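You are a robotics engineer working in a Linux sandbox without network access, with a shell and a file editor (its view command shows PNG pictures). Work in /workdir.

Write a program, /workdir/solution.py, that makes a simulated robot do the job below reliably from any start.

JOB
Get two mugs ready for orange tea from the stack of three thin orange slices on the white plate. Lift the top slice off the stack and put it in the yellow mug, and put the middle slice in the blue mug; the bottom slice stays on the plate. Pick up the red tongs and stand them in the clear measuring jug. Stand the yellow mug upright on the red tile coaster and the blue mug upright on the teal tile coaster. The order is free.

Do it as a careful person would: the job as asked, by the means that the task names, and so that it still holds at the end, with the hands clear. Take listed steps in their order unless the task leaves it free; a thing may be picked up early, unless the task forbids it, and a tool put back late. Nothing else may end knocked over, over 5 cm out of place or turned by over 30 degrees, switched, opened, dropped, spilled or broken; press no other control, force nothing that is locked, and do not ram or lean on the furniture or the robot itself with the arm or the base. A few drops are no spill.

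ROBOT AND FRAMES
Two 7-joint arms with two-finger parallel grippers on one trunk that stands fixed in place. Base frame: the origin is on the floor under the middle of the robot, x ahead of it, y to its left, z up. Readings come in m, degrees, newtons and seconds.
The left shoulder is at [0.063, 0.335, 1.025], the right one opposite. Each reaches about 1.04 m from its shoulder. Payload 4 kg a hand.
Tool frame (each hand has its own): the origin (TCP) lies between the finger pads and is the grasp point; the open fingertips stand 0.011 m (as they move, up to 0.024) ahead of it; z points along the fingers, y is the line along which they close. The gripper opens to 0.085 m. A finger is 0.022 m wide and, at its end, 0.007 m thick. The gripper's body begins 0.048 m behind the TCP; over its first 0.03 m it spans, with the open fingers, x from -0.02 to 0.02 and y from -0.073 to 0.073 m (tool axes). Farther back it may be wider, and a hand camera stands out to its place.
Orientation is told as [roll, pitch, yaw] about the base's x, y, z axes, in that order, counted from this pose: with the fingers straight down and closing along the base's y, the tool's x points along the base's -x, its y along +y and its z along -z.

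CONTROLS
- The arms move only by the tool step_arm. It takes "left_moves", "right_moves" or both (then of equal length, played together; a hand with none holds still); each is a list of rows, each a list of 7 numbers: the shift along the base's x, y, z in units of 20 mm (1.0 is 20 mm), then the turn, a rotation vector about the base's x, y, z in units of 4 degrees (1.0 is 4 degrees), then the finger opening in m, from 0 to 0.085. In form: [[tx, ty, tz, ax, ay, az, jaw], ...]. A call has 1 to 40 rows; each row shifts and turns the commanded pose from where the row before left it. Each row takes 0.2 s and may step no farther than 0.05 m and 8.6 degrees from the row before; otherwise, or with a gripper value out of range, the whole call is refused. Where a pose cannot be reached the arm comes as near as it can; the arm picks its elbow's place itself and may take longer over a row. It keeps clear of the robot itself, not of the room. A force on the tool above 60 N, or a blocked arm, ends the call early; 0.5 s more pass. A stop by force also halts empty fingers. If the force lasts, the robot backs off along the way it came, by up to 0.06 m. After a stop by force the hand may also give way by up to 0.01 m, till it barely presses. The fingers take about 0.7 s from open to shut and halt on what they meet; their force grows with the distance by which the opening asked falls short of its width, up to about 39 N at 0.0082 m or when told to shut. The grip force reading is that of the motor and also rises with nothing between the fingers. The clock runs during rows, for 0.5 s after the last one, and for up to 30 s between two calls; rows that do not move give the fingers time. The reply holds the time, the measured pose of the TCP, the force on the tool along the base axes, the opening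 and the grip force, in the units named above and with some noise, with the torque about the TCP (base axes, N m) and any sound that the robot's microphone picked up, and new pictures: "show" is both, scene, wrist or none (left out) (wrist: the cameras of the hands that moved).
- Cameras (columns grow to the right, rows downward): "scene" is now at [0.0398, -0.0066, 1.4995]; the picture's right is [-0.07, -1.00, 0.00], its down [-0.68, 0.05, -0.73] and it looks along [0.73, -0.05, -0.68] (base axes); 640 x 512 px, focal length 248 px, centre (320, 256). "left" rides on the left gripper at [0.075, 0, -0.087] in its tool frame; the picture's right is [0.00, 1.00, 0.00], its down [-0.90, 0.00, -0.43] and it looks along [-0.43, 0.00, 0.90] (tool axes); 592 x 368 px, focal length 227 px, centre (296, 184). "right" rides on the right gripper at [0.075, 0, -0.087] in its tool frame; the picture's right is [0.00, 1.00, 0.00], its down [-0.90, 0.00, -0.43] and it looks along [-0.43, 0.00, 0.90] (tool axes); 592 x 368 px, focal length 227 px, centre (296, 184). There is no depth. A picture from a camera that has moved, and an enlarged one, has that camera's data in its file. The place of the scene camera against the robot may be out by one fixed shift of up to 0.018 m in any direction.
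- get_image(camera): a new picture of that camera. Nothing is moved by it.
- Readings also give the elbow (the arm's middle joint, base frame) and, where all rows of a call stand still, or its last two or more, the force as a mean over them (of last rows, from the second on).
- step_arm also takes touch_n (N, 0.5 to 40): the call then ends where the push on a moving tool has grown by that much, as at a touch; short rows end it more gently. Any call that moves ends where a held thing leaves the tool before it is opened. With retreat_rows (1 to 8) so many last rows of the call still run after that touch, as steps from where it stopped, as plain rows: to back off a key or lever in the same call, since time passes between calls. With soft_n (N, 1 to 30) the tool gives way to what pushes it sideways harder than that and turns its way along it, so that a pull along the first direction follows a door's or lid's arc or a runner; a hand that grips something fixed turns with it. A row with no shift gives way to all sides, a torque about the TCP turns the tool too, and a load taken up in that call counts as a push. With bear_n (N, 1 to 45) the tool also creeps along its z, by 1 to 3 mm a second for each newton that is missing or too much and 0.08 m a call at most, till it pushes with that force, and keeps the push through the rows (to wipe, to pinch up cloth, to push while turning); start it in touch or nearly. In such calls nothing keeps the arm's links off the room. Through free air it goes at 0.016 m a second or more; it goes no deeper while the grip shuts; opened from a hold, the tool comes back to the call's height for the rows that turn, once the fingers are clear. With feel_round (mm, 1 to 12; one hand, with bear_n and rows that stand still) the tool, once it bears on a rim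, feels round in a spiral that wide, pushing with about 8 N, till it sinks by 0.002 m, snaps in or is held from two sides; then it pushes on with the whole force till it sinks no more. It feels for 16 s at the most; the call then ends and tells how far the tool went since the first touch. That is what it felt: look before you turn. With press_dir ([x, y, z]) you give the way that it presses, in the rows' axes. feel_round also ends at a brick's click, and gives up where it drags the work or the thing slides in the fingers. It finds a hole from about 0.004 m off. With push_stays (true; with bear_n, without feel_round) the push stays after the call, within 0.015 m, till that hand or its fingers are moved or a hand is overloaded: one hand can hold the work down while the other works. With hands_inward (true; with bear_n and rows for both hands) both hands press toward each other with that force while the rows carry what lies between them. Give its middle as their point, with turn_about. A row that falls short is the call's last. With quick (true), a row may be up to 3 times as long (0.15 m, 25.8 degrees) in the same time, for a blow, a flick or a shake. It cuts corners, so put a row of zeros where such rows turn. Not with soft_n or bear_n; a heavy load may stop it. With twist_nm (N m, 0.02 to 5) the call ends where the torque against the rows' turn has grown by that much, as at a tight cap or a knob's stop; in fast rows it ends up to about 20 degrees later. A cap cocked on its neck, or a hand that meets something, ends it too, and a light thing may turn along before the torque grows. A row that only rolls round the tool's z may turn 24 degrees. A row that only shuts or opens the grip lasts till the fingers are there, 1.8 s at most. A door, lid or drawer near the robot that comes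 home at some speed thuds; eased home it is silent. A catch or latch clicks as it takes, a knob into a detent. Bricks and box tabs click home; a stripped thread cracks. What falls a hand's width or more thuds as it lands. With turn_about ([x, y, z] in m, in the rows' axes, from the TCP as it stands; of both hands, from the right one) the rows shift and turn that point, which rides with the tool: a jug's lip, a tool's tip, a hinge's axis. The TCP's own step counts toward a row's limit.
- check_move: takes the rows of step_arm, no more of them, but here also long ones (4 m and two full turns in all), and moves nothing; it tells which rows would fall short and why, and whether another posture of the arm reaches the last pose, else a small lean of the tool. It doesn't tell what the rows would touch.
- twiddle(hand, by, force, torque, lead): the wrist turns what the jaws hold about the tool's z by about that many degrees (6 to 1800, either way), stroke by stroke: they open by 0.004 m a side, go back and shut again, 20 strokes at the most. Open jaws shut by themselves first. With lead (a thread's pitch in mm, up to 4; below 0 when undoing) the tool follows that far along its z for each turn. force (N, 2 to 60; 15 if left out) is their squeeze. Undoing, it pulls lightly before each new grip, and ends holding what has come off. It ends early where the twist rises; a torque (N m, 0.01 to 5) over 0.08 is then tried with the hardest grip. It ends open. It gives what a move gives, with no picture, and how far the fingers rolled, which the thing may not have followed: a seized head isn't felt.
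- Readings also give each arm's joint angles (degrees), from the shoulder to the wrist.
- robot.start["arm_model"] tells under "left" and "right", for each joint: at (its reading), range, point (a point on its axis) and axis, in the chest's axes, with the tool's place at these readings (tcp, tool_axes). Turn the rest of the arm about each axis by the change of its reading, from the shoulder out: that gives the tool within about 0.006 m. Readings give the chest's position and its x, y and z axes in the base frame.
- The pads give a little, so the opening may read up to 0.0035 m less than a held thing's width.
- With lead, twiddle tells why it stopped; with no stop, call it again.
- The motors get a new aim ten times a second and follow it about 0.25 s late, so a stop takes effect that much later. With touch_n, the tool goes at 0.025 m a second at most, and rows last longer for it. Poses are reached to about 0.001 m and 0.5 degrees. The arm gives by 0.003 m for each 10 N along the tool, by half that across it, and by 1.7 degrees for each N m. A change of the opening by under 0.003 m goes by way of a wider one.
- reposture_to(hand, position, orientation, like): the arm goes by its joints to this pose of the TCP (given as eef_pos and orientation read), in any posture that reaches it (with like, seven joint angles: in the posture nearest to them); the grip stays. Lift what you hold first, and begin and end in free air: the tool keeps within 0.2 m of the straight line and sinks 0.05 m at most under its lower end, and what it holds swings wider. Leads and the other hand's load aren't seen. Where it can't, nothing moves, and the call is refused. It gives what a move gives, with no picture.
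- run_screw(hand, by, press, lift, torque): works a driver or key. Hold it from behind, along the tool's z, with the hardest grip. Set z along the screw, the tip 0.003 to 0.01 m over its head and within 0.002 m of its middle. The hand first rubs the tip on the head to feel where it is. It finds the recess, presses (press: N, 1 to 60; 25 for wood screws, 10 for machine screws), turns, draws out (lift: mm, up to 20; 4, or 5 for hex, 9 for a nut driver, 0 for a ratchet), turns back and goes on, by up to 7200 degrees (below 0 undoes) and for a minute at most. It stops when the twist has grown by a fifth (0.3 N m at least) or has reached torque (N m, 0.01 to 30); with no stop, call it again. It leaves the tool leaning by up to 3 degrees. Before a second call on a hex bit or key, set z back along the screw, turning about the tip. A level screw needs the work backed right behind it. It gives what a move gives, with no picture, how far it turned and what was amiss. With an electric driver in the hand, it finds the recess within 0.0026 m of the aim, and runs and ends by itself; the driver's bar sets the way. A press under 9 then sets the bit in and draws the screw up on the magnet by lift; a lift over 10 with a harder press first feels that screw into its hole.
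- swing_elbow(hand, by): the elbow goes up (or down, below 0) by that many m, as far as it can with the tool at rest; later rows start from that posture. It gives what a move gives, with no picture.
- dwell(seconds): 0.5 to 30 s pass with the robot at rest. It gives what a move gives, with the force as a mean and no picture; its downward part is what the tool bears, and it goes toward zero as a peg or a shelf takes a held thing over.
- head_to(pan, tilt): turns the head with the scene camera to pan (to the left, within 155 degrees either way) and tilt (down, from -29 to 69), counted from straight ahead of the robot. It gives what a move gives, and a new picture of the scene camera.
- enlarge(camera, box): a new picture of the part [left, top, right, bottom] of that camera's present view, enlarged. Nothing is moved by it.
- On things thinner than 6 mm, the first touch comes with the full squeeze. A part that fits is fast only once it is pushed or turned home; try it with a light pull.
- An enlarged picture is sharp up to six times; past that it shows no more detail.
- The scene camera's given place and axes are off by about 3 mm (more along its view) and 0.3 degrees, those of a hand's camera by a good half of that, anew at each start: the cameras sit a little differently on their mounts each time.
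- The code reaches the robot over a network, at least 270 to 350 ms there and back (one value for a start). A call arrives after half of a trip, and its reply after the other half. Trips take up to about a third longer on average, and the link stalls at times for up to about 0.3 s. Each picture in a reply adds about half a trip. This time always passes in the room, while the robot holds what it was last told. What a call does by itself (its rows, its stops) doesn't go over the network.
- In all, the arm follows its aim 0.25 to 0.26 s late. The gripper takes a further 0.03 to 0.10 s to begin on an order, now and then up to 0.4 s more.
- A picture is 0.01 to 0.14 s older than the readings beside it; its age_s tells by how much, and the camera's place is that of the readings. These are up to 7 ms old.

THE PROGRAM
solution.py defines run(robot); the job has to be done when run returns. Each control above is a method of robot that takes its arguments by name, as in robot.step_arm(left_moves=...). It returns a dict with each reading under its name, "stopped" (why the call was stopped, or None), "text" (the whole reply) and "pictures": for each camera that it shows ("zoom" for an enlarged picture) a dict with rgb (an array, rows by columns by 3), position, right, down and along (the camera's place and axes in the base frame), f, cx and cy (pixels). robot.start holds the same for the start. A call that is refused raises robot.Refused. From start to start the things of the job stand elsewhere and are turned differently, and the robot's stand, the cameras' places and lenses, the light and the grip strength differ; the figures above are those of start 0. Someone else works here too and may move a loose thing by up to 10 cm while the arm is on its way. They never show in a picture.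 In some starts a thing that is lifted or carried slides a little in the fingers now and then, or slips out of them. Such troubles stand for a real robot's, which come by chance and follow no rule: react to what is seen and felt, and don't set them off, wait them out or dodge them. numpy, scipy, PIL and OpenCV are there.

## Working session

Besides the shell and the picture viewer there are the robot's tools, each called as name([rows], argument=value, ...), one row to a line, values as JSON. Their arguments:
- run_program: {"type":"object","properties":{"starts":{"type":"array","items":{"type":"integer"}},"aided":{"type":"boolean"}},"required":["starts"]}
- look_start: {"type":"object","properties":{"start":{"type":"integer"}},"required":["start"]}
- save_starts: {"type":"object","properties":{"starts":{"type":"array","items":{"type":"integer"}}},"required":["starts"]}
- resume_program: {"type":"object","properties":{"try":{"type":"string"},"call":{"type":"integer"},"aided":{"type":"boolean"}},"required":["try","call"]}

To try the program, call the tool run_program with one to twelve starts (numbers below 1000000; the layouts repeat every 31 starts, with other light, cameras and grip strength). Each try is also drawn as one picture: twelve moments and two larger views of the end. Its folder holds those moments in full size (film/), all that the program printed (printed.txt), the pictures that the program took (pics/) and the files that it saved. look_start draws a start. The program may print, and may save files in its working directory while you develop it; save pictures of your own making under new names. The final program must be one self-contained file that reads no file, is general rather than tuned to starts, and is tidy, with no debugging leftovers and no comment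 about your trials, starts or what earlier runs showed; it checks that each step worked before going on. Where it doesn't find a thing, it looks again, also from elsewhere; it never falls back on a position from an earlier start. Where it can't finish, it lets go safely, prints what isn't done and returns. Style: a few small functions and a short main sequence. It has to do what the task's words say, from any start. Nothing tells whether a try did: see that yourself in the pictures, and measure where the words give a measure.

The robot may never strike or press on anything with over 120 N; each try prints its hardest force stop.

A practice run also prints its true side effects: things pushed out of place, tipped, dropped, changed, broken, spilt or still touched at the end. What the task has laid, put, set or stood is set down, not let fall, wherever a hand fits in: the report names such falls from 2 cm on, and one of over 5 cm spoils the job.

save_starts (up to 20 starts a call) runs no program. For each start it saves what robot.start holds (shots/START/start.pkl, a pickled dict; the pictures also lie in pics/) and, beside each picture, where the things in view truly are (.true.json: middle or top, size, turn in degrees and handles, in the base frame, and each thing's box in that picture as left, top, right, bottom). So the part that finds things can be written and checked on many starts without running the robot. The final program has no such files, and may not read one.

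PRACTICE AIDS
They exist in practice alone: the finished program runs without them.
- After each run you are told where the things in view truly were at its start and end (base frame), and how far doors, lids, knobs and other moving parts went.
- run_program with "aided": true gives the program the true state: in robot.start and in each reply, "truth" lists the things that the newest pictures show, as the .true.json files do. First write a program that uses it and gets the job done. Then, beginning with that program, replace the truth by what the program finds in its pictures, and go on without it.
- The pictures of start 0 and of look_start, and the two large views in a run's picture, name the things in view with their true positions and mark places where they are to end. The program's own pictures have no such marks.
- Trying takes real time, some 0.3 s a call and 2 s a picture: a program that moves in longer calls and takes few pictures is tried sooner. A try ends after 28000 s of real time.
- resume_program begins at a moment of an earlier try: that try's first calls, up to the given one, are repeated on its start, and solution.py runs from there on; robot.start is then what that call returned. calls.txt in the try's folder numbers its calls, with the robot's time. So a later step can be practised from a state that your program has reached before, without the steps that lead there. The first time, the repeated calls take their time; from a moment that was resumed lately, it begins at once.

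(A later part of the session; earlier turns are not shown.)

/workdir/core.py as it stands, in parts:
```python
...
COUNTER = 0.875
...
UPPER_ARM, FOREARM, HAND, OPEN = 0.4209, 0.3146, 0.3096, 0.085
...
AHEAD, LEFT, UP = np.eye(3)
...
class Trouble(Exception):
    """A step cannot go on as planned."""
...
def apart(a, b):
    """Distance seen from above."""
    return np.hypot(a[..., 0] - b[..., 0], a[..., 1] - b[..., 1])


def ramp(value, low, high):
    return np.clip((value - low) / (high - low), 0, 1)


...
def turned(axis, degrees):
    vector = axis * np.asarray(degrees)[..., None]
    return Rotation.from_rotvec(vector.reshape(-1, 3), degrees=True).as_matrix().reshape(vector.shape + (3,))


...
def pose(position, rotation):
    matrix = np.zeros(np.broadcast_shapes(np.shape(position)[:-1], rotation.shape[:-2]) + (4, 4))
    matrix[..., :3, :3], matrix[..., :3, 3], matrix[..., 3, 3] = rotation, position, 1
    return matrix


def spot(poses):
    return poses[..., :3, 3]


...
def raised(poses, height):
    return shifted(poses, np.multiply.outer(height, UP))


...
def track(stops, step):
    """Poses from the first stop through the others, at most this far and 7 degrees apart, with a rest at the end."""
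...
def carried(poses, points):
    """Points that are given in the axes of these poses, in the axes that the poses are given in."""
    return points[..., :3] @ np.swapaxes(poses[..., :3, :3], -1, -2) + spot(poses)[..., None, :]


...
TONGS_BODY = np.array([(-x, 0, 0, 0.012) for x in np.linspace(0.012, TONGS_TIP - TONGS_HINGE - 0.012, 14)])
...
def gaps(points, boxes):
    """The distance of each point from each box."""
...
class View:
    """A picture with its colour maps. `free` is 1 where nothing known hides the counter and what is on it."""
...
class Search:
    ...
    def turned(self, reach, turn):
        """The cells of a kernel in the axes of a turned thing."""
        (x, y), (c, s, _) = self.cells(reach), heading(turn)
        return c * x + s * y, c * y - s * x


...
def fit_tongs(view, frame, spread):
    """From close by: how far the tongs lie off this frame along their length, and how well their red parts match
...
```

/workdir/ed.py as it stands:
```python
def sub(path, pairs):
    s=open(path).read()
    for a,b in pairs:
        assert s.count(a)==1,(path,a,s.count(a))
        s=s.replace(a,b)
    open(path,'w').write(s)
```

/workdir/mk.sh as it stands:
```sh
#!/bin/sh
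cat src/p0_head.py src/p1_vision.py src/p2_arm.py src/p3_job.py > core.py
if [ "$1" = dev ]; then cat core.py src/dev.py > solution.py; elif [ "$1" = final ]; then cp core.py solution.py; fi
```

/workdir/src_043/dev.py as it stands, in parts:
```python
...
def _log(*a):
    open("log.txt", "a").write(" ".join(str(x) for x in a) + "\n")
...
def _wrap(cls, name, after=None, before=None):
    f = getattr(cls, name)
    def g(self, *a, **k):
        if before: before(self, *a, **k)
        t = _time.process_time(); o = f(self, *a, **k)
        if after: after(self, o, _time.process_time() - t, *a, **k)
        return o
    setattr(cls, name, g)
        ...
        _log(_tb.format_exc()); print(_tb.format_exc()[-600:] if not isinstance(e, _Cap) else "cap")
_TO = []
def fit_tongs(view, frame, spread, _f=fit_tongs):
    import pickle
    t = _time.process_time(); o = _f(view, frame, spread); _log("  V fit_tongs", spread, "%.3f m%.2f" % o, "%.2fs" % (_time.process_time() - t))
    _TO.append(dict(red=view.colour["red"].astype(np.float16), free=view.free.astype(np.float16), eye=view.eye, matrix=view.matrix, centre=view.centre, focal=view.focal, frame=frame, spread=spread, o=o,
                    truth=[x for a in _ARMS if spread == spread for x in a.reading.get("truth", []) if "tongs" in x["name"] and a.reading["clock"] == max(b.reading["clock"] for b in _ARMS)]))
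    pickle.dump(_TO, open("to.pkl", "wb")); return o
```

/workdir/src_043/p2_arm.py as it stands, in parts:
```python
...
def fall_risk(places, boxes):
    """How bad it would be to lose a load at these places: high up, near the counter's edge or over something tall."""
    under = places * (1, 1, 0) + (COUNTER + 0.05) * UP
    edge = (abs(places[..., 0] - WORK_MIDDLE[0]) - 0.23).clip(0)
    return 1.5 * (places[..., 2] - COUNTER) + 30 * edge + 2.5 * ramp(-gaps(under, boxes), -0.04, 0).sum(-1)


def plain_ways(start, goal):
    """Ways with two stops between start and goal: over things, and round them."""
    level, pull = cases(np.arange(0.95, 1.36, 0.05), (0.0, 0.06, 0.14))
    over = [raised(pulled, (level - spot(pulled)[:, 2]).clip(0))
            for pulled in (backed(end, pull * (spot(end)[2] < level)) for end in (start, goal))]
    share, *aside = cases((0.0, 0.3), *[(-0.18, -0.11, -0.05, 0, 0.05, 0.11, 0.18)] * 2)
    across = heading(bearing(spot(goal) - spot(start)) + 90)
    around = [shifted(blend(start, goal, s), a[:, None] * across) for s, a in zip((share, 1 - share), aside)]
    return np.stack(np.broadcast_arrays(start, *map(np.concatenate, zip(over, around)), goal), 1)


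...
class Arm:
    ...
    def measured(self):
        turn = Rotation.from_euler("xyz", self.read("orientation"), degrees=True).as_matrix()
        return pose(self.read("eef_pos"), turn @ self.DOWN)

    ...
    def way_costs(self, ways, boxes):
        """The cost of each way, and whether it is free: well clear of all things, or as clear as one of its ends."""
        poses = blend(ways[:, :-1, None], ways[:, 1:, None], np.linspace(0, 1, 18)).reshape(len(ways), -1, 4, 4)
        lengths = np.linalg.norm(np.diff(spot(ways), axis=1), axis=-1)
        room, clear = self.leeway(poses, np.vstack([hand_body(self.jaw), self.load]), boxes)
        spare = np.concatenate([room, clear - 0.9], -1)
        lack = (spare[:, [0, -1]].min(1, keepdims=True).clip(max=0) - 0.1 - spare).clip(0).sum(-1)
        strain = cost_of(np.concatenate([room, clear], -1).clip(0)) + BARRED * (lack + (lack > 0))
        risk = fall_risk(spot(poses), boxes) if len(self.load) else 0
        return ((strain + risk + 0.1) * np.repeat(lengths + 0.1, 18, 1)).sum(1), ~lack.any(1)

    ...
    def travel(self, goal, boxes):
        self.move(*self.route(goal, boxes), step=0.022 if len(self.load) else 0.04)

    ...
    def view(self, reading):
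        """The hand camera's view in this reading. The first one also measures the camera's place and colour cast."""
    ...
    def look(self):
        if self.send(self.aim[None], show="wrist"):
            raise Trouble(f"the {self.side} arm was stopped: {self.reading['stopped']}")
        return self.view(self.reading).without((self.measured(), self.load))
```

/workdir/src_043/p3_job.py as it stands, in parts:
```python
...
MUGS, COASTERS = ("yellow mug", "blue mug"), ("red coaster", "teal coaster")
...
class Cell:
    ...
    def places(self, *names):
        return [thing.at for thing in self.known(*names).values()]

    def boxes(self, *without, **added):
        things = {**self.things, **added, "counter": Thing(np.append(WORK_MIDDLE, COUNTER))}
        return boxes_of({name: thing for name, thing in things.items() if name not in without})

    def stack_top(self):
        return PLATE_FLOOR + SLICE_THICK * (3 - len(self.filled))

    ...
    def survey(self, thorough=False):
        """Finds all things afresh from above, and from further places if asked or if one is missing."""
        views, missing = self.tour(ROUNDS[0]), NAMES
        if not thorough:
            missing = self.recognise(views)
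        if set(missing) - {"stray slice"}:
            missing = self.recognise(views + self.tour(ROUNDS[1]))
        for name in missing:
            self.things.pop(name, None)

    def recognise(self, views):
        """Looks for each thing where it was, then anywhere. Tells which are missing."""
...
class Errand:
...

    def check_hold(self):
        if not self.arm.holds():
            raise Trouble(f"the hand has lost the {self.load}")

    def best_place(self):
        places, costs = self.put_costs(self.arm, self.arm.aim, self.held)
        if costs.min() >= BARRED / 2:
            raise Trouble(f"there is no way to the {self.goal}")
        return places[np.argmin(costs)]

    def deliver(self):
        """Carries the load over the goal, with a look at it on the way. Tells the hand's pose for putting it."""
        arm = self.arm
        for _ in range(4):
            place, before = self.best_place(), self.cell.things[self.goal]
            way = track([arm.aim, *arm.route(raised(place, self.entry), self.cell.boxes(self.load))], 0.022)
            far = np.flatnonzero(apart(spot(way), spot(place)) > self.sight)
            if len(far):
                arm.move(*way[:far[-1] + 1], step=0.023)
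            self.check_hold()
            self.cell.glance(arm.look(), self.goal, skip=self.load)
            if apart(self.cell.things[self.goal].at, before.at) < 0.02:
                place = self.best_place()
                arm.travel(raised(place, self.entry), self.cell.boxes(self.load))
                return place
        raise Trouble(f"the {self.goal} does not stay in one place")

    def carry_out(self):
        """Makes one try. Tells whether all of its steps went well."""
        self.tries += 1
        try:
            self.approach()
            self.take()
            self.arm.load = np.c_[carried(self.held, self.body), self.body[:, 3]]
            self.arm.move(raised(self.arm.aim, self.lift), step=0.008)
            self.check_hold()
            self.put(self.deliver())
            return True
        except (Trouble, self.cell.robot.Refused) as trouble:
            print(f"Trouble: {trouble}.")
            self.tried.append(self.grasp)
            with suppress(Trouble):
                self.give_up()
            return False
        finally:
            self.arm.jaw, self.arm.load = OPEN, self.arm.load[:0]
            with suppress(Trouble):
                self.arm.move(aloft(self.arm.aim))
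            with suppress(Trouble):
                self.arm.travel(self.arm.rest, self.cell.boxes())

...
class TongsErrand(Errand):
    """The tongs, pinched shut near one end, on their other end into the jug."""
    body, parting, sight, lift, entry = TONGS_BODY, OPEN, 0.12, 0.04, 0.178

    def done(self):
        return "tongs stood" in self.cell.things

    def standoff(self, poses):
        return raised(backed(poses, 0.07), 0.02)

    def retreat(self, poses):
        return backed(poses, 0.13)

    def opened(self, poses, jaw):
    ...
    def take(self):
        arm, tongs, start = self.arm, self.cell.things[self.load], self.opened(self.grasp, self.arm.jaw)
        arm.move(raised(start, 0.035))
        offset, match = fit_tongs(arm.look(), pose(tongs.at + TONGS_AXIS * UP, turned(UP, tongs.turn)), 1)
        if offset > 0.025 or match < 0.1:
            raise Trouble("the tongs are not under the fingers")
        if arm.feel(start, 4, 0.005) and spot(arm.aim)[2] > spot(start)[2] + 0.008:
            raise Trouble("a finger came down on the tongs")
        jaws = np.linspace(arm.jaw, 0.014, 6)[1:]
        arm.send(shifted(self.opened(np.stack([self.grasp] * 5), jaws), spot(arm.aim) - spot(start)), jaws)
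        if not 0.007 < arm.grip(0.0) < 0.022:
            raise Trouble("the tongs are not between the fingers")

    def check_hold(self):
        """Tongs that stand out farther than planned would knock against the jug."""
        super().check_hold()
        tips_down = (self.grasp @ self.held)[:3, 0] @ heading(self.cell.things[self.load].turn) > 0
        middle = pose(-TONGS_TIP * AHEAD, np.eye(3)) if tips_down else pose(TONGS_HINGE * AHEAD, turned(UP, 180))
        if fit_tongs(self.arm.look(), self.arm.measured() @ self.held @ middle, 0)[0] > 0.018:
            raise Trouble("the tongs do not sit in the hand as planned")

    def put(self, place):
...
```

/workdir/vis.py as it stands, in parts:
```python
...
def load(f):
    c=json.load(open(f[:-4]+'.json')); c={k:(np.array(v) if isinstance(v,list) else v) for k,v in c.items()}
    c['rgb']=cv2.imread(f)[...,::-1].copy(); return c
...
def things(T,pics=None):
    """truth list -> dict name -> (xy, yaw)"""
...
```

```bash
cd /workdir && ls runs/*/to.pkl | wc -l; ls runs/044_start206/ runs/044_start206/pics | tail -40; cat ed.py; sed -n 1,200p tq.py
```

```text
57
233_right.json
233_right.png
234_left.json
234_left.png
234_right.json
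234_right.png
240_left.json
240_left.png
242_left.json
242_left.png
244_left.json
244_left.png
249_left.json
249_left.png
252_left.json
252_left.png
253_left.json
253_left.png
255_zoom.json
255_zoom.png
265_left.json
265_left.png
265_right.json
265_right.png
266_left.json
266_left.png
266_right.json
266_right.png
267_left.json
267_left.png
267_right.json
267_right.png
271_left.json
271_left.png
271_right.json
271_right.png
272_left.json
272_left.png
272_right.json
272_right.png
def sub(path, pairs):
    s=open(path).read()
    for a,b in pairs:
        assert s.count(a)==1,(path,a,s.count(a))
        s=s.replace(a,b)
    open(path,'w').write(s)
"""planner + IK replica on known and jittered layouts"""
import pickle,core as S,numpy as np,time,sys,ik
from tp import Fake,desc
def raise_elbow(q):
    q=np.radians(q); G=ik.fk(q)[0]
    for _ in range(25):
        T,ps,ax=ik.fk(q); J=np.vstack([np.cross(ax,T[:3,3]-ps).T,ax.T]); n=np.linalg.svd(J)[2][-1]
        g=sum(np.cross(ax[i],ps[3]-ps[i])[2]*n[i] for i in range(3))
        if abs(g)<.02: break
        q=ik.solve(np.clip(q+.08*n*np.sign(g),ik.LIM[:,0],ik.LIM[:,1]),G)[0]
    return np.degrees(q)
class Sim:
    def __init__(s,arm): s.arm=arm; s.q=np.array(S.REST_JOINTS,float); s.e=0; s.gap=9; s.Q=[]
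    def fine(s,stops,boxes):
        a=s.arm; P=S.track([a.aim,*stops],.004); P=np.concatenate([S.blend(P[:-1],P[1:],np.full(len(P)-1,f)) for f in (0,.33,.66)]); balls=np.vstack([S.hand_body(a.jaw),a.load])
        c=S.margins(S.carried(P,balls),balls[:,3],boxes)*.03+.001; e=S.margins(S.carried(np.array([a.aim,stops[-1]]),balls),balls[:,3],boxes).min(0)*.03+.001
        return c.min(), (c.min(0)-e.clip(max=.025)).min()
    def go(s,stops,boxes):
        Q,e=ik.follow(s.q,list(stops),.03,s.arm.side); s.q=Q[-1]; s.e=max(s.e,e); s.Q+=list(Q); s.arm.aim=stops[-1]
        for q in Q[::2]:
            ps=ik.fk(np.radians(q))[1]; pts=np.vstack([np.linspace(ps[1],ps[3],5),np.linspace(ps[3],ps[5],5)])*[1,1 if s.arm.side=='left' else -1,1]
            s.gap=min(s.gap,S.gaps(pts,boxes).min()-.055)
def trial(L,tag,quiet=False):
    cell=S.Cell.__new__(S.Cell); cell.arms=[S.Arm(Fake(),h) for h in('left','right')]; cell.filled=set()
    cell.things={k:S.Thing(v[0].copy(),v[1]) for k,v in L.items()}
    slices=[S.SliceErrand(cell,'stack',m,'') for m in S.MUGS]; mugs=[S.MugErrand(cell,m,c,'') for m,c in zip(S.MUGS,S.COASTERS)]
    mugs.sort(key=lambda e:-cell.things[e.goal].at[0]); ways=[]
    for e in slices+mugs+[S.TongsErrand(cell,'tongs','jug','')]:
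        t=time.time(); e.tries=1
        for a in cell.arms: a.aim=a.rest; a.load=a.load[:0]; a.jaw=.085
        arm,pl=min(((a,e.plan(a)) for a in cell.arms),key=lambda c:c[1][0]); cost,g,arm.jaw,e.held=pl; e.arm=arm; sim=Sim(arm)
        msg=''
        try:
            if cost>=50: raise S.Trouble('no plan')
            B=cell.boxes(); sim.go(arm.route(S.aloft(e.standoff(g)),B),B); sim.q=raise_elbow(sim.q)
            sim.go([e.standoff(g),g,S.raised(g,e.lift)],B); arm.jaw={'S':.055,'M':.078,'T':.014}[type(e).__name__[0]]
            arm.load=np.c_[S.carried(e.held,e.body),e.body[:,3]]; p=e.best_place(); B=cell.boxes(e.load); a0=arm.aim
            w=arm.route(S.raised(p,e.entry),B); W=S.spot(np.concatenate([a0[None],w])); ln=np.linalg.norm(np.diff(W,axis=0),axis=1).sum(); ways.append(W)
            cl=sim.fine(w,B)
            sim.go([*w,p,e.retreat(p),S.aloft(e.retreat(p))],B)
            fr=g@e.held; Q=np.array(sim.Q)
            msg='%s | %s rise %.2f len %.2f xmin %.2f'%(desc(g),desc(p),W[:,2].max()-W[0,2],ln,W[1:3,0].min())
            if isinstance(e,S.SliceErrand): cell.filled.add(e.goal); cell.things['stack'].at[2]-=.008
            elif isinstance(e,S.MugErrand): f=p@e.held; cell.things[e.load]=S.Thing(S.spot(f),S.bearing(f[:3,0]))
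            else:
                msg+=' tips' if fr[:3,0]@S.heading(cell.things['tongs'].turn)>0 else ' HINGE'
                msg+=' roll %.0f'%np.degrees(np.arcsin(g[2,1]))
                cell.things['tongs stood']=cell.things['jug']; del cell.things['tongs']
            msg+=' | J2 %.0f J3 %.0f J5 %.0f J6 %.0f J7 %.0f gap %.2f'%(Q[:,1].max(),abs(Q[:,2]).max(),abs(Q[:,4]).max(),Q[:,5].min(),abs(Q[:,6]).max(),sim.gap)
            msg+=' clear %.3f %.3f %.1fs'%(*cl,time.time()-t)
            if cl[1]<-.008: msg+=' !!! clear'
            if sim.e>.002: msg+=' !!! short %.3f'%sim.e
            if sim.gap<.02: msg+=' !!! link'
            sim.e=0; sim.gap=9
            arm.load=arm.load[:0]; arm.jaw=.085; B=cell.boxes(); sim.go(arm.route(arm.rest.copy(),B),B)
            if sim.e>.002: msg+=' (back short)'
            if sim.gap<.02: msg+=' !!! link back'
        except S.Trouble as x: msg+=' !!! '+str(x)
        if not quiet or '!!!' in msg: print(tag,e.load[:6],e.goal[:6],arm.side[0],'%.1f'%cost,msg,flush=True)
    return ways
def jitter(L,rng,amount=.045):
    for _ in range(500):
        M={k:(v[0].copy(),v[1]) for k,v in L.items()}
        for k in M:
            if k in('tray','stack'): continue
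            d=np.append(rng.uniform(-amount,amount,2),0); M[k]=(M[k][0]+d,rng.uniform(-180,180) if k!='plate' else 0.)
            if k=='plate': M['stack']=(M['stack'][0]+d,0.)
        ok=all(M[k][0][0]>lo for k,lo in(('jug',.46),('yellow mug',.44),('blue mug',.44),('plate',.5))) and all(v[0][0]<1.0 for v in M.values())
        x,y=np.mgrid[.35:1.15:.01,-.6:.6:.01]; pts=np.stack([x,y,0*x],-1).reshape(-1,3); n=0
        for k,v in M.items():
            if k=='stack': continue
            b=S.boxes_of({k:S.Thing(*v)}); b[:,7]=-1; n=n+(S.gaps(pts,b).min(1)<.012)
        if ok and n.max()<=1: return M
if __name__=='__main__':
    L=pickle.load(open('layouts.pkl','rb'))
    if sys.argv[1:2]==['j']:
        for seed in range(int(sys.argv[2]),int(sys.argv[3])):
            rng=np.random.default_rng(seed); M=jitter(L[list(L)[seed%len(L)]],rng)
            if M: trial(M,'j%d'%seed)
    else:
        for s in L:
            if len(sys.argv)<2 or str(s) in sys.argv: trial(L[s],s)
```

```bash
cd /workdir && cat > sw2.py <<'EOF'
import glob,pickle,numpy as np,core as S,time
for f in sorted(glob.glob('runs/*/to.pkl')):
    try: D=pickle.load(open(f,'rb'))
    except Exception as e: continue
    for d in D:
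        if 'spread' not in d or d['spread']!=0: continue
        v=S.View.__new__(S.View); v.eye,v.matrix,v.centre,v.focal=d['eye'],d['matrix'],d['centre'],d['focal']; v.free=d['free'].astype(np.float32); v.colour={'red':d['red'].astype(np.float32)}
        lens=np.c_[np.eye(3,2)*v.focal,np.append(v.centre,1)]; A=np.linalg.inv(lens)@v.matrix
        C=np.array([[0,1,0],[-.9026,0,-.4305],[-.4305,0,.9026]]); R=A.T@C; tool=S.pose(v.eye-R@S.CAMERA,R)
        piv=S.spot(tool)+.018*R[:,2]; sw=np.arange(-48,49,6); res=[]; t=time.time()
        for s in sw:
            Q=S.turned(R[:,1],s); res.append(S.fit_tongs(v,S.pose(piv-Q@piv,Q)@d['frame'],0))
        res=np.array(res); b=np.argmax(res[:,1]-abs(sw)/300-5*res[:,0]); z=len(sw)//2
        ax=R.T@d['frame'][:3,0]
        tr=d['truth'][0]['tilt'] if d['truth'] else -1
        print(f[5:17],'ax %4.0f'%np.degrees(np.arctan2(ax[2],ax[0])),'planned %3.0f true %3d'%(np.degrees(np.arcsin(abs(d['frame'][2,0]))),tr),'m0 %.2f o%.3f'%(res[z,1],res[z,0]),'best %3d m%.2f o%.3f'%(sw[b],res[b,1],res[b,0]),' '.join('%2.0f'%(10*x) for x in res[:,1]) if sw[b] else '')
EOF
python sw2.py > sw2.out; wc -l sw2.out; grep -v "best   0" sw2.out
```

```text
123 sw2.out
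032_start104 ax  -25 planned   0 true  12 m0 0.57 o0.002 best   6 m0.63 o0.004  5  5  5  5  5  5  5  5  6  6  6  5  4 -0 -1  1 -1
032_start105 ax   25 planned   0 true   0 m0 0.97 o0.006 best   6 m0.99 o0.002 10 10  8  8  7  8  8  9 10 10 10 10 10 10 10 10 10
032_start105 ax   25 planned  53 true  58 m0 0.97 o0.004 best   6 m0.99 o0.002 10 10  8  8  7  8  8  9 10 10 10 10 10 10 10 10 10
032_start107 ax  135 planned   0 true   9 m0 0.47 o0.006 best   6 m0.84 o0.008  2  2  2  2  2  3  4  5  5  8  4  6  6  7  5  3  3
032_start107 ax  135 planned  73 true  74 m0 0.63 o0.006 best  12 m0.69 o0.002  3  3  2  3  3  4  5  5  6  7  7  6  8  8  7  5  5
032_start108 ax -165 planned   0 true   6 m0 0.97 o0.006 best -12 m1.00 o0.000 10  9 10 10 10 10 10 10 10  9  9  8  7  7  8  8  9
032_start108 ax -165 planned  82 true  96 m0 0.95 o0.004 best  -6 m0.98 o0.004  9  9  9 10 10 10 10 10  9  9  9  8  8  7  8  8  6
032_start75/ ax   25 planned  44 true  47 m0 0.98 o0.004 best   6 m1.00 o0.000 10 10  8  8  7  8  8  9 10 10 10 10 10 10 10 10 10
032_start96/ ax -155 planned   0 true   0 m0 0.97 o0.000 best  -6 m1.00 o0.002 10 10 10 10 10 10 10 10 10  9  9  8  8  7  7  7  8
032_start97/ ax -125 planned   0 true   9 m0 0.55 o0.010 best -12 m0.76 o0.010  3  4  5  6  7  7  8  7  6  4  4  4  4  4  4  4  4
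032_start97/ ax -125 planned  60 true 104 m0 0.48 o0.010 best  -6 m0.62 o0.010  0  2  3  5  6  6  6  6  5  3  3  3  3  3  3  4  4
032_start99/ ax -155 planned   0 true   0 m0 0.99 o0.002 best  -6 m1.00 o0.000 10 10 10 10 10 10 10 10 10 10  9  9  8  8  7  7  7
033_start109 ax   35 planned   0 true   0 m0 0.98 o0.006 best   6 m1.00 o0.000 10 10 10  8  8  8  8  9 10 10 10 10 10 10 10 10 10
033_start109 ax   35 planned  39 true  52 m0 0.99 o0.004 best   6 m1.00 o0.002 10 10 10  8  8  8  8  9 10 10 10 10 10 10 10 10 10
033_start110 ax  165 planned   0 true  19 m0 0.81 o0.004 best  30 m1.00 o0.010  7  8  7  7  7  8  8  8  8  8  8  8  8 10 10  8  9
033_start112 ax   25 planned   0 true   0 m0 0.98 o0.004 best   6 m1.00 o0.000 10 10  8  8  7  8  8  9 10 10 10 10 10 10 10 10 10
033_start112 ax   25 planned  23 true  26 m0 0.96 o0.004 best   6 m0.99 o0.000 10 10  8  7  7  7  8  9 10 10 10 10 10 10 10 10 10
033_start128 ax -125 planned   0 true   7 m0 0.83 o0.004 best  -6 m0.92 o0.002  4  5  6  7  8  9  9  9  8  7  6  5  5  5  5  5  4
033_start128 ax -125 planned  43 true  47 m0 0.82 o0.004 best  -6 m0.91 o0.004  3  5  6  7  8  9  9  9  8  7  6  5  5  5  5  5  5
033_start135 ax  -25 planned   0 true  12 m0 0.52 o0.000 best   6 m0.58 o0.004  4  5  5  5  5  5  4  5  5  6  5  4 -1 -10  0  1 -0
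033_start136 ax   25 planned   0 true   0 m0 1.00 o0.008 best   6 m1.00 o0.004 10 10 10  8  7  8  9  9 10 10 10 10 10 10 10 10 10
033_start136 ax   25 planned  24 true  39 m0 1.00 o0.008 best   6 m1.00 o0.004 10 10 10  8  7  8  9  9 10 10 10 10 10 10 10 10 10
033_start138 ax  135 planned   0 true   9 m0 0.43 o0.004 best  12 m0.85 o0.014  1  1  1  2  2  3  4  4  4  4  8  6  7  7  4  3  3
033_start138 ax  135 planned  18 true  52 m0 0.39 o0.004 best  12 m0.86 o0.014  1  1  1  1  2  3  4  4  4  7  9  7  7  6  4  2  2
038_start142 ax  145 planned   0 true   0 m0 0.83 o0.000 best   6 m0.93 o0.004  8  8  8  7  7  6  7  9  8  9  8  9  9  8  8  6  7
038_start142 ax  145 planned   0 true   0 m0 0.82 o0.000 best   6 m0.96 o0.004  8  8  8  7  7  7  8  9  8 10  8  8  7  9  7  7  6
038_start142 ax   35 planned   0 true   0 m0 0.99 o0.008 best   6 m1.00 o0.000 10 10 10 10  8  8  9  9 10 10 10 10 10 10 10 10 10
038_start157 ax -155 planned   0 true   0 m0 0.97 o0.004 best  -6 m1.00 o0.004 10 10 10 10 10 10 10 10 10  9  9  8  8  7  7  7  8
038_start158 ax -165 planned   0 true   0 m0 0.99 o0.002 best  -6 m1.00 o0.000  8  9  8  9 10 10 10 10 10  9  9  8  8  6  8  7  8
038_start158 ax -165 planned  12 true  12 m0 0.99 o0.002 best  -6 m1.00 o0.000  8  8  8  8  9 10 10 10 10  9  9  8  8  6  8  8  8
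038_start162 ax -155 planned  51 true  57 m0 0.97 o0.006 best  -6 m1.00 o0.002 10 10 10 10 10 10 10 10 10  9  9  8  8  7  8  8  9
038_start163 ax -165 planned   0 true   0 m0 0.99 o0.004 best  -6 m1.00 o0.002 10 10 10 10 10 10 10 10 10  9  9  8  8  7  8  7  8
038_start164 ax   25 planned   0 true   0 m0 0.98 o0.006 best   6 m1.00 o0.002 10 10  8  8  7  8  8  9 10 10 10 10 10 10 10 10 10
038_start164 ax   25 planned  48 true  52 m0 0.99 o0.006 best   6 m1.00 o0.002 10 10  8  8  7  8  8  9 10 10 10 10 10 10 10 10 10
039_start165 ax   25 planned   0 true   0 m0 0.99 o0.010 best  12 m1.00 o0.002 10 10 10  8  7  8  9  9 10 10 10 10 10 10 10 10 10
039_start165 ax   25 planned  28 true  31 m0 0.99 o0.010 best  12 m1.00 o0.002 10 10 10  8  7  8  9  9 10 10 10 10 10 10 10 10 10
039_start166 ax  -25 planned   0 true  13 m0 0.55 o0.002 best   6 m0.62 o0.002  5  5  5  5  5  5  5  5  5  6  6  5  3 -10 -2 -1 -1
039_start167 ax   25 planned   0 true   0 m0 1.00 o0.006 best   6 m1.00 o0.002 10 10 10  8  7  8  8  9 10 10 10 10 10 10 10 10 10
039_start167 ax   25 planned  24 true  39 m0 0.99 o0.006 best   6 m0.99 o0.002 10 10  8  8  7  8  8  9 10 10 10 10 10 10 10 10 10
039_start169 ax  135 planned   0 true   9 m0 0.66 o0.010 best  12 m0.86 o0.024  3  3  3  3  4  4  5  6  7  7  9  7  5  6  7  6  5
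039_start169 ax  135 planned  17 true  52 m0 0.57 o0.008 best  18 m0.85 o0.024  2  2  2  2  3  3  4  5  6  7  8  8  7  7  7  6  5
039_start171 ax   35 planned   0 true   0 m0 0.98 o0.004 best   6 m1.00 o0.002 10 10 10  8  8  8  8  9 10 10 10 10 10 10 10 10 10
039_start172 ax  165 planned   0 true  14 m0 0.84 o0.006 best  36 m0.98 o0.004  7  7  7  8  8  8  8  8  8  8  8  8  8  9 10  9  7
039_start174 ax   25 planned   0 true   0 m0 0.97 o0.004 best   6 m1.00 o0.000 10 10  8  8  7  8  8  9 10 10 10 10 10 10 10 10 10
039_start174 ax   25 planned  23 true  26 m0 0.97 o0.004 best   6 m0.99 o0.000 10 10  8  8  7  8  8  9 10 10 10 10 10 10 10 10 10
042_start113 ax -155 planned   0 true   0 m0 0.97 o0.002 best  -6 m0.99 o0.000 10 10 10 10 10 10 10 10 10  9  9  8  8  7  7  6  7
042_start114 ax -155 planned   0 true  14 m0 0.96 o0.002 best  -6 m1.00 o0.000 10 10 10 10 10 10 10 10 10  9  9  8  8  7  6  7  7
042_start114 ax -155 planned  57 true  61 m0 0.98 o0.000 best  -6 m1.00 o0.000 10 10 10 10 10 10 10 10 10  9  9  8  8  7  6  8  8
042_start51/ ax -145 planned  58 true  59 m0 0.97 o0.000 best  -6 m1.00 o0.002 10 10 10 10 10 10 10 10 10  9  9  8  8  8  7  6  7
042_start82/ ax -155 planned   0 true   0 m0 0.97 o0.004 best  -6 m1.00 o0.002 10 10 10 10 10 10 10 10 10  9  9  8  8  7  7  7  8
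042_start82/ ax -155 planned  58 true  59 m0 0.97 o0.002 best  -6 m1.00 o0.002 10 10 10 10 10 10 10 10 10  9  9  8  8  7  7  7  8
042_start83/ ax -155 planned   0 true  12 m0 0.91 o0.000 best -12 m1.00 o0.002 10 10 10 10 10 10 10  9  9  9  8  8  7  6  6  7  8
042_start83/ ax -155 planned   0 true   7 m0 0.96 o0.000 best  -6 m1.00 o0.002 10 10 10 10 10 10 10 10 10  9  9  8  8  7  7  7  7
042_start83/ ax -155 planned  73 true  74 m0 0.97 o0.004 best  -6 m1.00 o0.004 10 10 10 10 10 10 10 10 10  9  9  8  8  7  6  7  8
044_start175 ax -155 planned   0 true   0 m0 0.98 o0.002 best  -6 m1.00 o0.000 10 10 10 10 10 10 10 10 10  9  9  8  8  7  7  7  8
044_start175 ax -155 planned  58 true  59 m0 0.98 o0.002 best  -6 m1.00 o0.000 10 10 10 10 10 10 10 10 10  9  9  8  8  7  7  7  8
044_start176 ax -155 planned   0 true  13 m0 0.98 o0.004 best  -6 m1.00 o0.002 10 10 10 10 10 10 10 10 10  9  9  8  8  8  7  7  8
044_start176 ax -155 planned  57 true  60 m0 0.98 o0.004 best  -6 m1.00 o0.002 10 10 10 10 10 10 10 10 10  9  9  9  8  8  7  8  8
044_start190 ax -125 planned   0 true   7 m0 0.77 o0.006 best  -6 m0.92 o0.004  3  5  6  7  8  8  9  9  8  7  5  5  4  4  4  4  4
044_start190 ax -125 planned  41 true  45 m0 0.78 o0.008 best  -6 m0.88 o0.004  3  4  6  7  7  8  9  9  8  7  5  5  5  5  5  5  4
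044_start197 ax  -25 planned   0 true  13 m0 0.69 o0.004 best   6 m0.72 o0.002  6  6  6  6  6  6  6  6  7  7  7  5  3  2 -2  1 -0
044_start200 ax  135 planned   0 true   9 m0 0.62 o0.032 best   6 m0.64 o0.016  3  3  3  3  4  4  5  6  6  6  5  5  4  5  6  6  4
044_start206 ax -145 planned   0 true   0 m0 0.96 o0.002 best  -6 m0.99 o0.002  9 10 10 10 10 10 10 10 10  9  9  8  8  8  7  6  7
044_start206 ax -145 planned  58 true  93 m0 0.19 o0.004 best -36 m0.85 o0.008  8  8  9  8  6  5  3  2  2  2  1  1  1  1  2  1  2
044_start237 ax -155 planned   0 true   0 m0 0.98 o0.002 best  -6 m1.00 o0.002 10 10 10 10 10 10 10 10 10  9  9  8  8  7  7  7  8
```

```bash
cd /workdir && cat > e1.py <<'EOF'
from ed import sub
sub('tq.py',[("                msg+=' roll %.0f'","                P=S.spot(S.track([a0,*w],.005)); ln_=np.linalg.norm(arm.load[:,:3],axis=1).max()+.012; msg+=' PLUMB %.3f'%S.gaps(np.maximum(P-ln_*S.UP,(-9,-9,S.COUNTER+.05)),B).min()\n                msg+=' roll %.0f'")])
EOF
python e1.py; ./mk.sh; time python tq.py > tq_before.out; grep tongs tq_before.out | sed 's/|[^|]*rise/rise/' | cut -c1-200; grep '!!!' tq_before.out | cut -c1-60
```

```text
0 tongs jug l 2.1 az  16 t 25 r  -0 rise 0.29 len 0.54 xmin 0.57 tips PLUMB 0.037 roll 0 | J2 47 J3 24 J5 55 J6 30 J7 92 gap 0.15 clear 0.034 0.009 0.5s
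1 tongs jug l 2.7 az -90 t 25 r 180 rise 0.29 len 0.56 xmin 0.45 HINGE PLUMB 0.031 roll -0 | J2 49 J3 22 J5 48 J6 34 J7 115 gap 0.11 clear 0.025 -0.000 0.5s
2 tongs jug l 2.5 az  29 t 25 r   0 rise 0.29 len 0.43 xmin 0.46 HINGE PLUMB 0.014 roll 0 | J2 35 J3 13 J5 48 J6 34 J7 84 gap 0.14 clear 0.035 0.010 0.5s
3 tongs jug l 2.4 az -72 t 25 r   0 rise 0.29 len 0.39 xmin 0.46 HINGE PLUMB 0.002 roll 0 | J2 39 J3 42 J5 53 J6 29 J7 90 gap 0.12 clear 0.034 0.009 0.5s
4 tongs jug l 4.9 az  28 t 45 r  -9 rise 0.33 len 0.79 xmin 0.52 HINGE PLUMB 0.035 roll 6 | J2 68 J3 18 J5 29 J6 29 J7 132 gap 0.10 clear 0.039 0.014 0.5s
5 tongs jug l 2.4 az  21 t 25 r  -0 rise 0.29 len 0.54 xmin 0.49 HINGE PLUMB 0.034 roll 0 | J2 40 J3 9 J5 45 J6 30 J7 82 gap 0.14 clear 0.039 0.014 0.6s
6 tongs jug l 2.7 az  -3 t 25 r   0 rise 0.29 len 0.54 xmin 0.58 HINGE PLUMB 0.037 roll 0 | J2 43 J3 15 J5 44 J6 30 J7 105 gap 0.14 clear 0.026 0.001 0.5s
7 tongs jug l 2.7 az  -3 t 25 r   0 rise 0.29 len 0.87 xmin 0.43 HINGE PLUMB 0.037 roll 0 | J2 41 J3 14 J5 51 J6 30 J7 101 gap 0.18 clear 0.029 0.004 0.6s
8 tongs jug l 2.7 az  26 t 25 r   0 rise 0.29 len 0.59 xmin 0.52 HINGE PLUMB 0.037 roll 0 | J2 47 J3 29 J5 61 J6 29 J7 86 gap 0.17 clear 0.020 0.000 0.5s
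9 tongs jug l 2.2 az   5 t 25 r  -0 rise 0.29 len 0.51 xmin 0.53 tips PLUMB 0.023 roll 0 | J2 36 J3 23 J5 55 J6 30 J7 89 gap 0.15 clear 0.024 -0.001 0.5s
10 tongs jug l 1.8 az -47 t 25 r   0 rise 0.29 len 0.41 xmin 0.51 tips PLUMB 0.001 roll 0 | J2 42 J3 32 J5 53 J6 30 J7 84 gap 0.14 clear 0.028 0.003 0.5s
11 tongs jug l 4.5 az -66 t 37 r-157 rise 0.30 len 0.54 xmin 0.54 HINGE PLUMB 0.037 roll 14 | J2 60 J3 36 J5 30 J6 34 J7 86 gap 0.11 clear 0.001 0.000 0.5s
12 tongs jug l 2.1 az -53 t 25 r   0 rise 0.29 len 0.41 xmin 0.48 tips PLUMB 0.004 roll 0 | J2 43 J3 34 J5 48 J6 29 J7 79 gap 0.11 clear 0.029 0.004 0.5s
13 tongs jug l 3.4 az -69 t 15 r   0 rise 0.29 len 0.35 xmin 0.49 tips PLUMB 0.000 roll 0 | J2 41 J3 35 J5 57 J6 29 J7 80 gap 0.11 clear 0.022 -0.000 0.6s
14 tongs jug l 3.9 az -61 t 46 r-167 rise 0.30 len 0.44 xmin 0.66 tips PLUMB 0.000 roll 9 | J2 65 J3 26 J5 42 J6 33 J7 99 gap 0.05 clear 0.027 0.002 0.6s
15 tongs jug l 3.9 az  45 t 11 r 118 rise 0.29 len 0.56 xmin 0.53 tips PLUMB 0.028 roll -9 | J2 55 J3 72 J5 46 J6 30 J7 115 gap 0.18 clear 0.018 0.000 0.5s
16 tongs jug l 2.6 az  67 t 35 r  -0 rise 0.30 len 0.47 xmin 0.48 tips PLUMB 0.000 roll 0 | J2 58 J3 19 J5 41 J6 30 J7 86 gap 0.20 clear 0.026 0.001 0.5s
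17 tongs jug l 5.0 az -61 t 31 r-142 rise 0.31 len 0.93 xmin 0.55 tips PLUMB 0.034 roll 19 | J2 60 J3 66 J5 48 J6 33 J7 85 gap 0.11 clear 0.035 0.010 0.6s
18 tongs jug l 2.1 az -91 t 15 r   0 rise 0.29 len 0.57 xmin 0.58 tips PLUMB 0.037 roll 0 | J2 53 J3 43 J5 62 J6 30 J7 90 gap 0.17 clear 0.025 0.000 0.5s
19 tongs jug l 2.0 az -46 t 25 r   0 rise 0.29 len 0.42 xmin 0.58 tips PLUMB 0.015 roll 0 | J2 47 J3 31 J5 52 J6 29 J7 90 gap 0.10 clear 0.035 0.010 0.6s
20 tongs jug l 2.8 az -18 t 25 r   0 rise 0.29 len 0.55 xmin 0.60 HINGE PLUMB 0.003 roll 0 | J2 58 J3 22 J5 54 J6 31 J7 92 gap 0.11 clear 0.025 -0.000 0.5s
21 tongs jug l 4.2 az   5 t 26 r -16 rise 0.29 len 0.58 xmin 0.63 HINGE PLUMB 0.037 roll 7 | J2 61 J3 22 J5 36 J6 31 J7 109 gap 0.13 clear 0.029 0.004 0.5s
22 tongs jug l 2.0 az   5 t 25 r  -0 rise 0.29 len 0.64 xmin 0.45 tips PLUMB 0.037 roll 0 | J2 40 J3 15 J5 46 J6 30 J7 97 gap 0.14 clear 0.039 0.014 0.5s
23 tongs jug l 3.6 az  14 t 35 r   0 rise 0.30 len 0.64 xmin 0.52 HINGE PLUMB 0.036 roll 0 | J2 59 J3 20 J5 49 J6 29 J7 111 gap 0.15 clear 0.039 0.014 0.6s
24 tongs jug l 4.7 az  38 t 37 r 157 rise 0.30 len 0.70 xmin 0.52 HINGE PLUMB 0.037 roll -14 | J2 62 J3 48 J5 52 J6 27 J7 84 gap 0.12 clear 0.021 0.000 0.5s
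25 tongs jug l 1.9 az  20 t 25 r  -0 rise 0.29 len 0.66 xmin 0.48 tips PLUMB 0.037 roll 0 | J2 43 J3 10 J5 50 J6 30 J7 94 gap 0.14 clear 0.024 -0.001 0.5s
26 tongs jug l 2.2 az  89 t 25 r 180 rise 0.29 len 0.38 xmin 0.46 tips PLUMB 0.000 roll -0 | J2 48 J3 29 J5 52 J6 30 J7 118 gap 0.18 clear 0.025 0.000 0.5s
27 tongs jug l 2.9 az -36 t 25 r  -0 rise 0.29 len 0.58 xmin 0.50 HINGE PLUMB 0.037 roll 0 | J2 46 J3 28 J5 50 J6 30 J7 92 gap 0.12 clear 0.025 0.000 0.5s
28 tongs jug l 2.8 az   7 t 15 r  -0 rise 0.29 len 0.64 xmin 0.60 HINGE PLUMB 0.037 roll 0 | J2 48 J3 20 J5 64 J6 30 J7 87 gap 0.17 clear 0.039 0.014 0.6s
29 tongs jug l 2.4 az -28 t 25 r  -0 rise 0.29 len 0.63 xmin 0.60 HINGE PLUMB 0.037 roll 0 | J2 51 J3 22 J5 53 J6 30 J7 95 gap 0.15 clear 0.033 0.008 0.5s
30 tongs jug l 2.7 az 164 t  5 r 180 rise 0.29 len 0.50 xmin 0.55 tips PLUMB 0.033 roll -0 | J2 48 J3 42 J5 71 J6 31 J7 124 gap 0.08 clear 0.039 0.014 0.6s
20 stack yellow l 83.3  !!! no plan
real	1m44.618s
user	1m31.448s
sys	0m9.422s
```

```bash
cd /workdir && cat > e2.py <<'EOF'
from ed import sub
sub('src/p2_arm.py',[
('''def plain_ways(start, goal):''','''def swing_risk(places, load, boxes):
    """How bad it would be if a long load swung down in the fingers at these places."""
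    length = (np.linalg.norm(load[:, :3], axis=1) + load[:, 3]).max()
    lowest = np.maximum(places - length * UP, (-np.inf, -np.inf, COUNTER + 0.05))
    return 20 * ramp(-gaps(lowest, boxes), -0.036, 0).sum(-1) if length > 0.12 else 0


def plain_ways(start, goal):'''),
('risk = fall_risk(spot(poses), boxes) if len(self.load) else 0','risk = fall_risk(spot(poses), boxes) + swing_risk(spot(poses), self.load, boxes) if len(self.load) else 0'),
])
sub('src/p3_job.py',[
('''        for name in missing:
            self.things.pop(name, None)
''','''        for name in missing:
            if not (name in COASTERS and self.under_mug(name)):
                self.things.pop(name, None)
'''),
('''    def stack_top(self):''','''    def under_mug(self, name):
        return any(apart(place, mug) < 0.03 for place in self.places(name) for mug in self.places(*MUGS))

    def stack_top(self):'''),
('''    def check_hold(self):
        if not self.arm.holds():''','''    def hold(self, held):
        """Notes how the load sits in the hand."""
        self.held, self.arm.load = held, np.c_[carried(held, self.body), self.body[:, 3]]

    def check_hold(self):
        if not self.arm.holds():'''),
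('''            self.arm.load = np.c_[carried(self.held, self.body), self.body[:, 3]]
''','''            self.hold(self.held)
'''),
('''    def deliver(self):
        """Carries the load over the goal, with a look at it on the way. Tells the hand's pose for putting it."""
''','''    def hover(self):
        """Brings the load over the goal. Tells the hand's pose for putting it."""
        place = self.best_place()
        self.arm.travel(raised(place, self.entry), self.cell.boxes(self.load))
        return place

    def deliver(self):
        """Carries the load toward the goal, and hovers over it once a look has shown that it is still there."""
'''),
('''                place = self.best_place()
                arm.travel(raised(place, self.entry), self.cell.boxes(self.load))
                return place
        raise''','''                return self.hover()
        raise'''),
('''        place = self.best_place()
        self.arm.travel(raised(place, self.entry), self.cell.boxes(self.load))
        self.check_hold()
        return place
''','''        place = self.hover()
        self.check_hold()
        return place
'''),
('''    body, parting, sight, lift, entry = TONGS_BODY, OPEN, 0.12, 0.04, 0.178
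''','''    body, parting, sight, lift, entry = TONGS_BODY, OPEN, 0.12, 0.04, 0.178
    match = 0.0  # how well the held tongs matched at the last look
    PIVOT = np.array([0.0, 0.0, 0.018])  # where the fingertips hold them, in the tool's axes
'''),
('''        jaws = np.linspace(arm.jaw, 0.014, 6)[1:]
''','''        jaws, self.match = np.linspace(arm.jaw, 0.014, 6)[1:], 0.0
'''),
('''        """Tongs that stand out farther than planned would knock against the jug."""
        super().check_hold()
''','''        """Allows for tongs that have swung down in the fingers; ones that stand out too far would knock against the jug."""
        super().check_hold()
'''),
('''        if fit_tongs(self.arm.look(), self.arm.measured() @ self.held @ middle, 0)[0] > 0.018:
            raise Trouble("the tongs do not sit in the hand as planned")
''','''        view, swings = self.arm.look(), np.arange(0, 61, 4)
        turns = turned(self.held[:3, 1], swings)
        holds = pose(self.PIVOT - turns @ self.PIVOT, turns) @ self.held
        offsets, matches = np.transpose([fit_tongs(view, self.arm.measured() @ held @ middle, 0) for held in holds])
        best = 0 if matches[0] > self.match - 0.3 else np.argmax(matches - swings / 300)
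        if offsets[best] > 0.018 or matches[best] < self.match - 0.3:
            raise Trouble("the tongs do not sit in the hand as planned")
        self.match = matches[best]
        self.hold(holds[best])

    def deliver(self):
        super().deliver()
        self.check_hold()
        return self.hover()
'''),
])
sub('src/dev.py',[
('''_TO = []
def fit_tongs(view, frame, spread, _f=fit_tongs):
    import pickle
    t = _time.process_time(); o = _f(view, frame, spread); _log(''','''_TO = []
_wrap(TongsErrand, "check_hold", lambda s, o, t: _log("  HOLD m%.2f pitch %.0f" % (s.match, np.degrees(np.arcsin(s.held[2, 0])))))
def fit_tongs(view, frame, spread, _f=fit_tongs):
    import pickle
    if _TO and _TO[-1]["eye"] is view.eye: return _f(view, frame, spread)
    t = _time.process_time(); o = _f(view, frame, spread); _log('''),
])
EOF
python e2.py; ./mk.sh dev; time python tq.py > tq_after.out; grep tongs tq_after.out | sed 's/|[^|]*rise/rise/' | cut -c1-200; grep '!!!' tq_after.out | cut -c1-60; diff <(grep -v tongs tq_before.out | sed 's/ [0-9.]*s$//') <(grep -v tongs tq_after.out| sed 's/ [0-9.]*s$//') | wc -l
```

```text
0 tongs jug l 2.1 az  16 t 25 r  -0 rise 0.29 len 0.54 xmin 0.57 tips PLUMB 0.037 roll 0 | J2 47 J3 24 J5 55 J6 30 J7 92 gap 0.15 clear 0.034 0.009 0.5s
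1 tongs jug l 2.7 az -90 t 25 r 180 rise 0.29 len 0.64 xmin 0.45 HINGE PLUMB 0.035 roll -0 | J2 49 J3 20 J5 48 J6 34 J7 117 gap 0.11 clear 0.028 0.003 0.5s
2 tongs jug l 2.5 az  29 t 25 r   0 rise 0.30 len 0.52 xmin 0.46 HINGE PLUMB 0.037 roll 0 | J2 35 J3 17 J5 47 J6 34 J7 87 gap 0.14 clear 0.039 0.014 0.5s
3 tongs jug l 2.4 az -72 t 25 r   0 rise 0.29 len 0.43 xmin 0.46 HINGE PLUMB 0.022 roll 0 | J2 39 J3 42 J5 52 J6 29 J7 90 gap 0.12 clear 0.034 0.009 0.5s
4 tongs jug l 4.9 az  28 t 45 r  -9 rise 0.33 len 0.79 xmin 0.52 HINGE PLUMB 0.035 roll 6 | J2 68 J3 18 J5 29 J6 29 J7 132 gap 0.10 clear 0.039 0.014 0.5s
5 tongs jug l 2.4 az  21 t 25 r  -0 rise 0.29 len 0.54 xmin 0.49 HINGE PLUMB 0.034 roll 0 | J2 40 J3 9 J5 45 J6 30 J7 82 gap 0.14 clear 0.039 0.014 0.5s
6 tongs jug l 2.7 az  -3 t 25 r   0 rise 0.29 len 0.54 xmin 0.58 HINGE PLUMB 0.037 roll 0 | J2 43 J3 15 J5 44 J6 30 J7 105 gap 0.14 clear 0.026 0.001 0.5s
7 tongs jug l 2.7 az  -3 t 25 r   0 rise 0.29 len 0.87 xmin 0.43 HINGE PLUMB 0.037 roll 0 | J2 41 J3 14 J5 51 J6 30 J7 101 gap 0.18 clear 0.029 0.004 0.5s
8 tongs jug l 2.7 az  26 t 25 r   0 rise 0.29 len 0.59 xmin 0.52 HINGE PLUMB 0.037 roll 0 | J2 47 J3 29 J5 61 J6 29 J7 86 gap 0.17 clear 0.020 0.000 0.5s
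9 tongs jug l 2.2 az   5 t 25 r  -0 rise 0.29 len 0.51 xmin 0.53 tips PLUMB 0.023 roll 0 | J2 36 J3 23 J5 55 J6 30 J7 89 gap 0.15 clear 0.024 -0.001 0.5s
10 tongs jug l 1.8 az -47 t 25 r   0 rise 0.29 len 0.45 xmin 0.51 tips PLUMB 0.024 roll 0 | J2 42 J3 32 J5 52 J6 30 J7 85 gap 0.14 clear 0.039 0.014 0.5s
11 tongs jug l 4.5 az -66 t 37 r-157 rise 0.30 len 0.54 xmin 0.54 HINGE PLUMB 0.037 roll 14 | J2 60 J3 36 J5 30 J6 34 J7 86 gap 0.11 clear 0.001 0.000 0.4s
12 tongs jug l 2.1 az -53 t 25 r   0 rise 0.29 len 0.61 xmin 0.44 tips PLUMB 0.037 roll 0 | J2 43 J3 34 J5 50 J6 29 J7 93 gap 0.11 clear 0.026 0.001 0.5s
13 tongs jug l 3.4 az -69 t 15 r   0 rise 0.38 len 0.50 xmin 0.53 tips PLUMB 0.033 roll 0 | J2 43 J3 35 J5 57 J6 29 J7 86 gap 0.11 clear 0.022 0.000 0.6s
14 tongs jug l 3.9 az -61 t 46 r-167 rise 0.34 len 0.58 xmin 0.61 tips PLUMB 0.036 roll 9 | J2 65 J3 12 J5 36 J6 33 J7 136 gap 0.07 clear 0.024 -0.001 0.7s
15 tongs jug l 3.9 az  45 t 11 r 118 rise 0.29 len 0.56 xmin 0.53 tips PLUMB 0.028 roll -9 | J2 55 J3 72 J5 46 J6 30 J7 115 gap 0.18 clear 0.018 0.000 0.5s
16 tongs jug l 2.6 az  67 t 35 r  -0 rise 0.30 len 0.70 xmin 0.52 tips PLUMB 0.024 roll 0 | J2 58 J3 19 J5 42 J6 30 J7 98 gap 0.20 clear 0.026 0.001 0.5s
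17 tongs jug l 5.0 az -61 t 31 r-142 rise 0.31 len 0.93 xmin 0.55 tips PLUMB 0.034 roll 19 | J2 60 J3 66 J5 48 J6 33 J7 85 gap 0.11 clear 0.035 0.010 0.6s
18 tongs jug l 2.1 az -91 t 15 r   0 rise 0.29 len 0.57 xmin 0.58 tips PLUMB 0.037 roll 0 | J2 53 J3 43 J5 62 J6 30 J7 90 gap 0.17 clear 0.025 0.000 0.5s
19 tongs jug l 2.0 az -46 t 25 r   0 rise 0.29 len 0.42 xmin 0.58 tips PLUMB 0.015 roll 0 | J2 47 J3 31 J5 52 J6 29 J7 90 gap 0.10 clear 0.035 0.010 0.4s
20 tongs jug l 2.8 az -18 t 25 r   0 rise 0.29 len 0.62 xmin 0.52 HINGE PLUMB 0.037 roll 0 | J2 58 J3 22 J5 53 J6 31 J7 92 gap 0.11 clear 0.039 0.014 0.4s
21 tongs jug l 4.2 az   5 t 26 r -16 rise 0.29 len 0.58 xmin 0.63 HINGE PLUMB 0.037 roll 7 | J2 61 J3 22 J5 36 J6 31 J7 109 gap 0.13 clear 0.029 0.004 0.4s
22 tongs jug l 2.0 az   5 t 25 r  -0 rise 0.29 len 0.64 xmin 0.45 tips PLUMB 0.037 roll 0 | J2 40 J3 15 J5 46 J6 30 J7 97 gap 0.14 clear 0.039 0.014 0.4s
23 tongs jug l 3.6 az  14 t 35 r   0 rise 0.30 len 0.64 xmin 0.52 HINGE PLUMB 0.036 roll 0 | J2 59 J3 20 J5 49 J6 29 J7 111 gap 0.15 clear 0.039 0.014 0.5s
24 tongs jug l 4.7 az  38 t 37 r 157 rise 0.30 len 0.70 xmin 0.52 HINGE PLUMB 0.037 roll -14 | J2 62 J3 48 J5 52 J6 27 J7 84 gap 0.12 clear 0.021 0.000 0.4s
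25 tongs jug l 1.9 az  20 t 25 r  -0 rise 0.29 len 0.66 xmin 0.48 tips PLUMB 0.037 roll 0 | J2 43 J3 10 J5 50 J6 30 J7 94 gap 0.14 clear 0.024 -0.001 0.4s
26 tongs jug l 2.2 az  89 t 25 r 180 rise 0.29 len 0.38 xmin 0.46 tips PLUMB 0.000 roll -0 | J2 48 J3 29 J5 52 J6 30 J7 118 gap 0.18 clear 0.025 0.000 0.5s
27 tongs jug l 2.9 az -36 t 25 r  -0 rise 0.29 len 0.58 xmin 0.50 HINGE PLUMB 0.037 roll 0 | J2 46 J3 28 J5 50 J6 30 J7 92 gap 0.12 clear 0.025 0.000 0.4s
28 tongs jug l 2.8 az   7 t 15 r  -0 rise 0.29 len 0.64 xmin 0.60 HINGE PLUMB 0.037 roll 0 | J2 48 J3 20 J5 64 J6 30 J7 87 gap 0.17 clear 0.039 0.014 0.5s
29 tongs jug l 2.4 az -28 t 25 r  -0 rise 0.29 len 0.63 xmin 0.60 HINGE PLUMB 0.037 roll 0 | J2 51 J3 22 J5 53 J6 30 J7 95 gap 0.15 clear 0.033 0.008 0.4s
30 tongs jug l 2.7 az 164 t  5 r 180 rise 0.29 len 0.56 xmin 0.50 tips PLUMB 0.037 roll -0 | J2 48 J3 31 J5 77 J6 31 J7 127 gap 0.08 clear 0.039 0.014 0.4s
20 stack yellow l 83.3  !!! no plan
4
real	1m36.147s
user	1m27.260s
sys	0m8.571s
```

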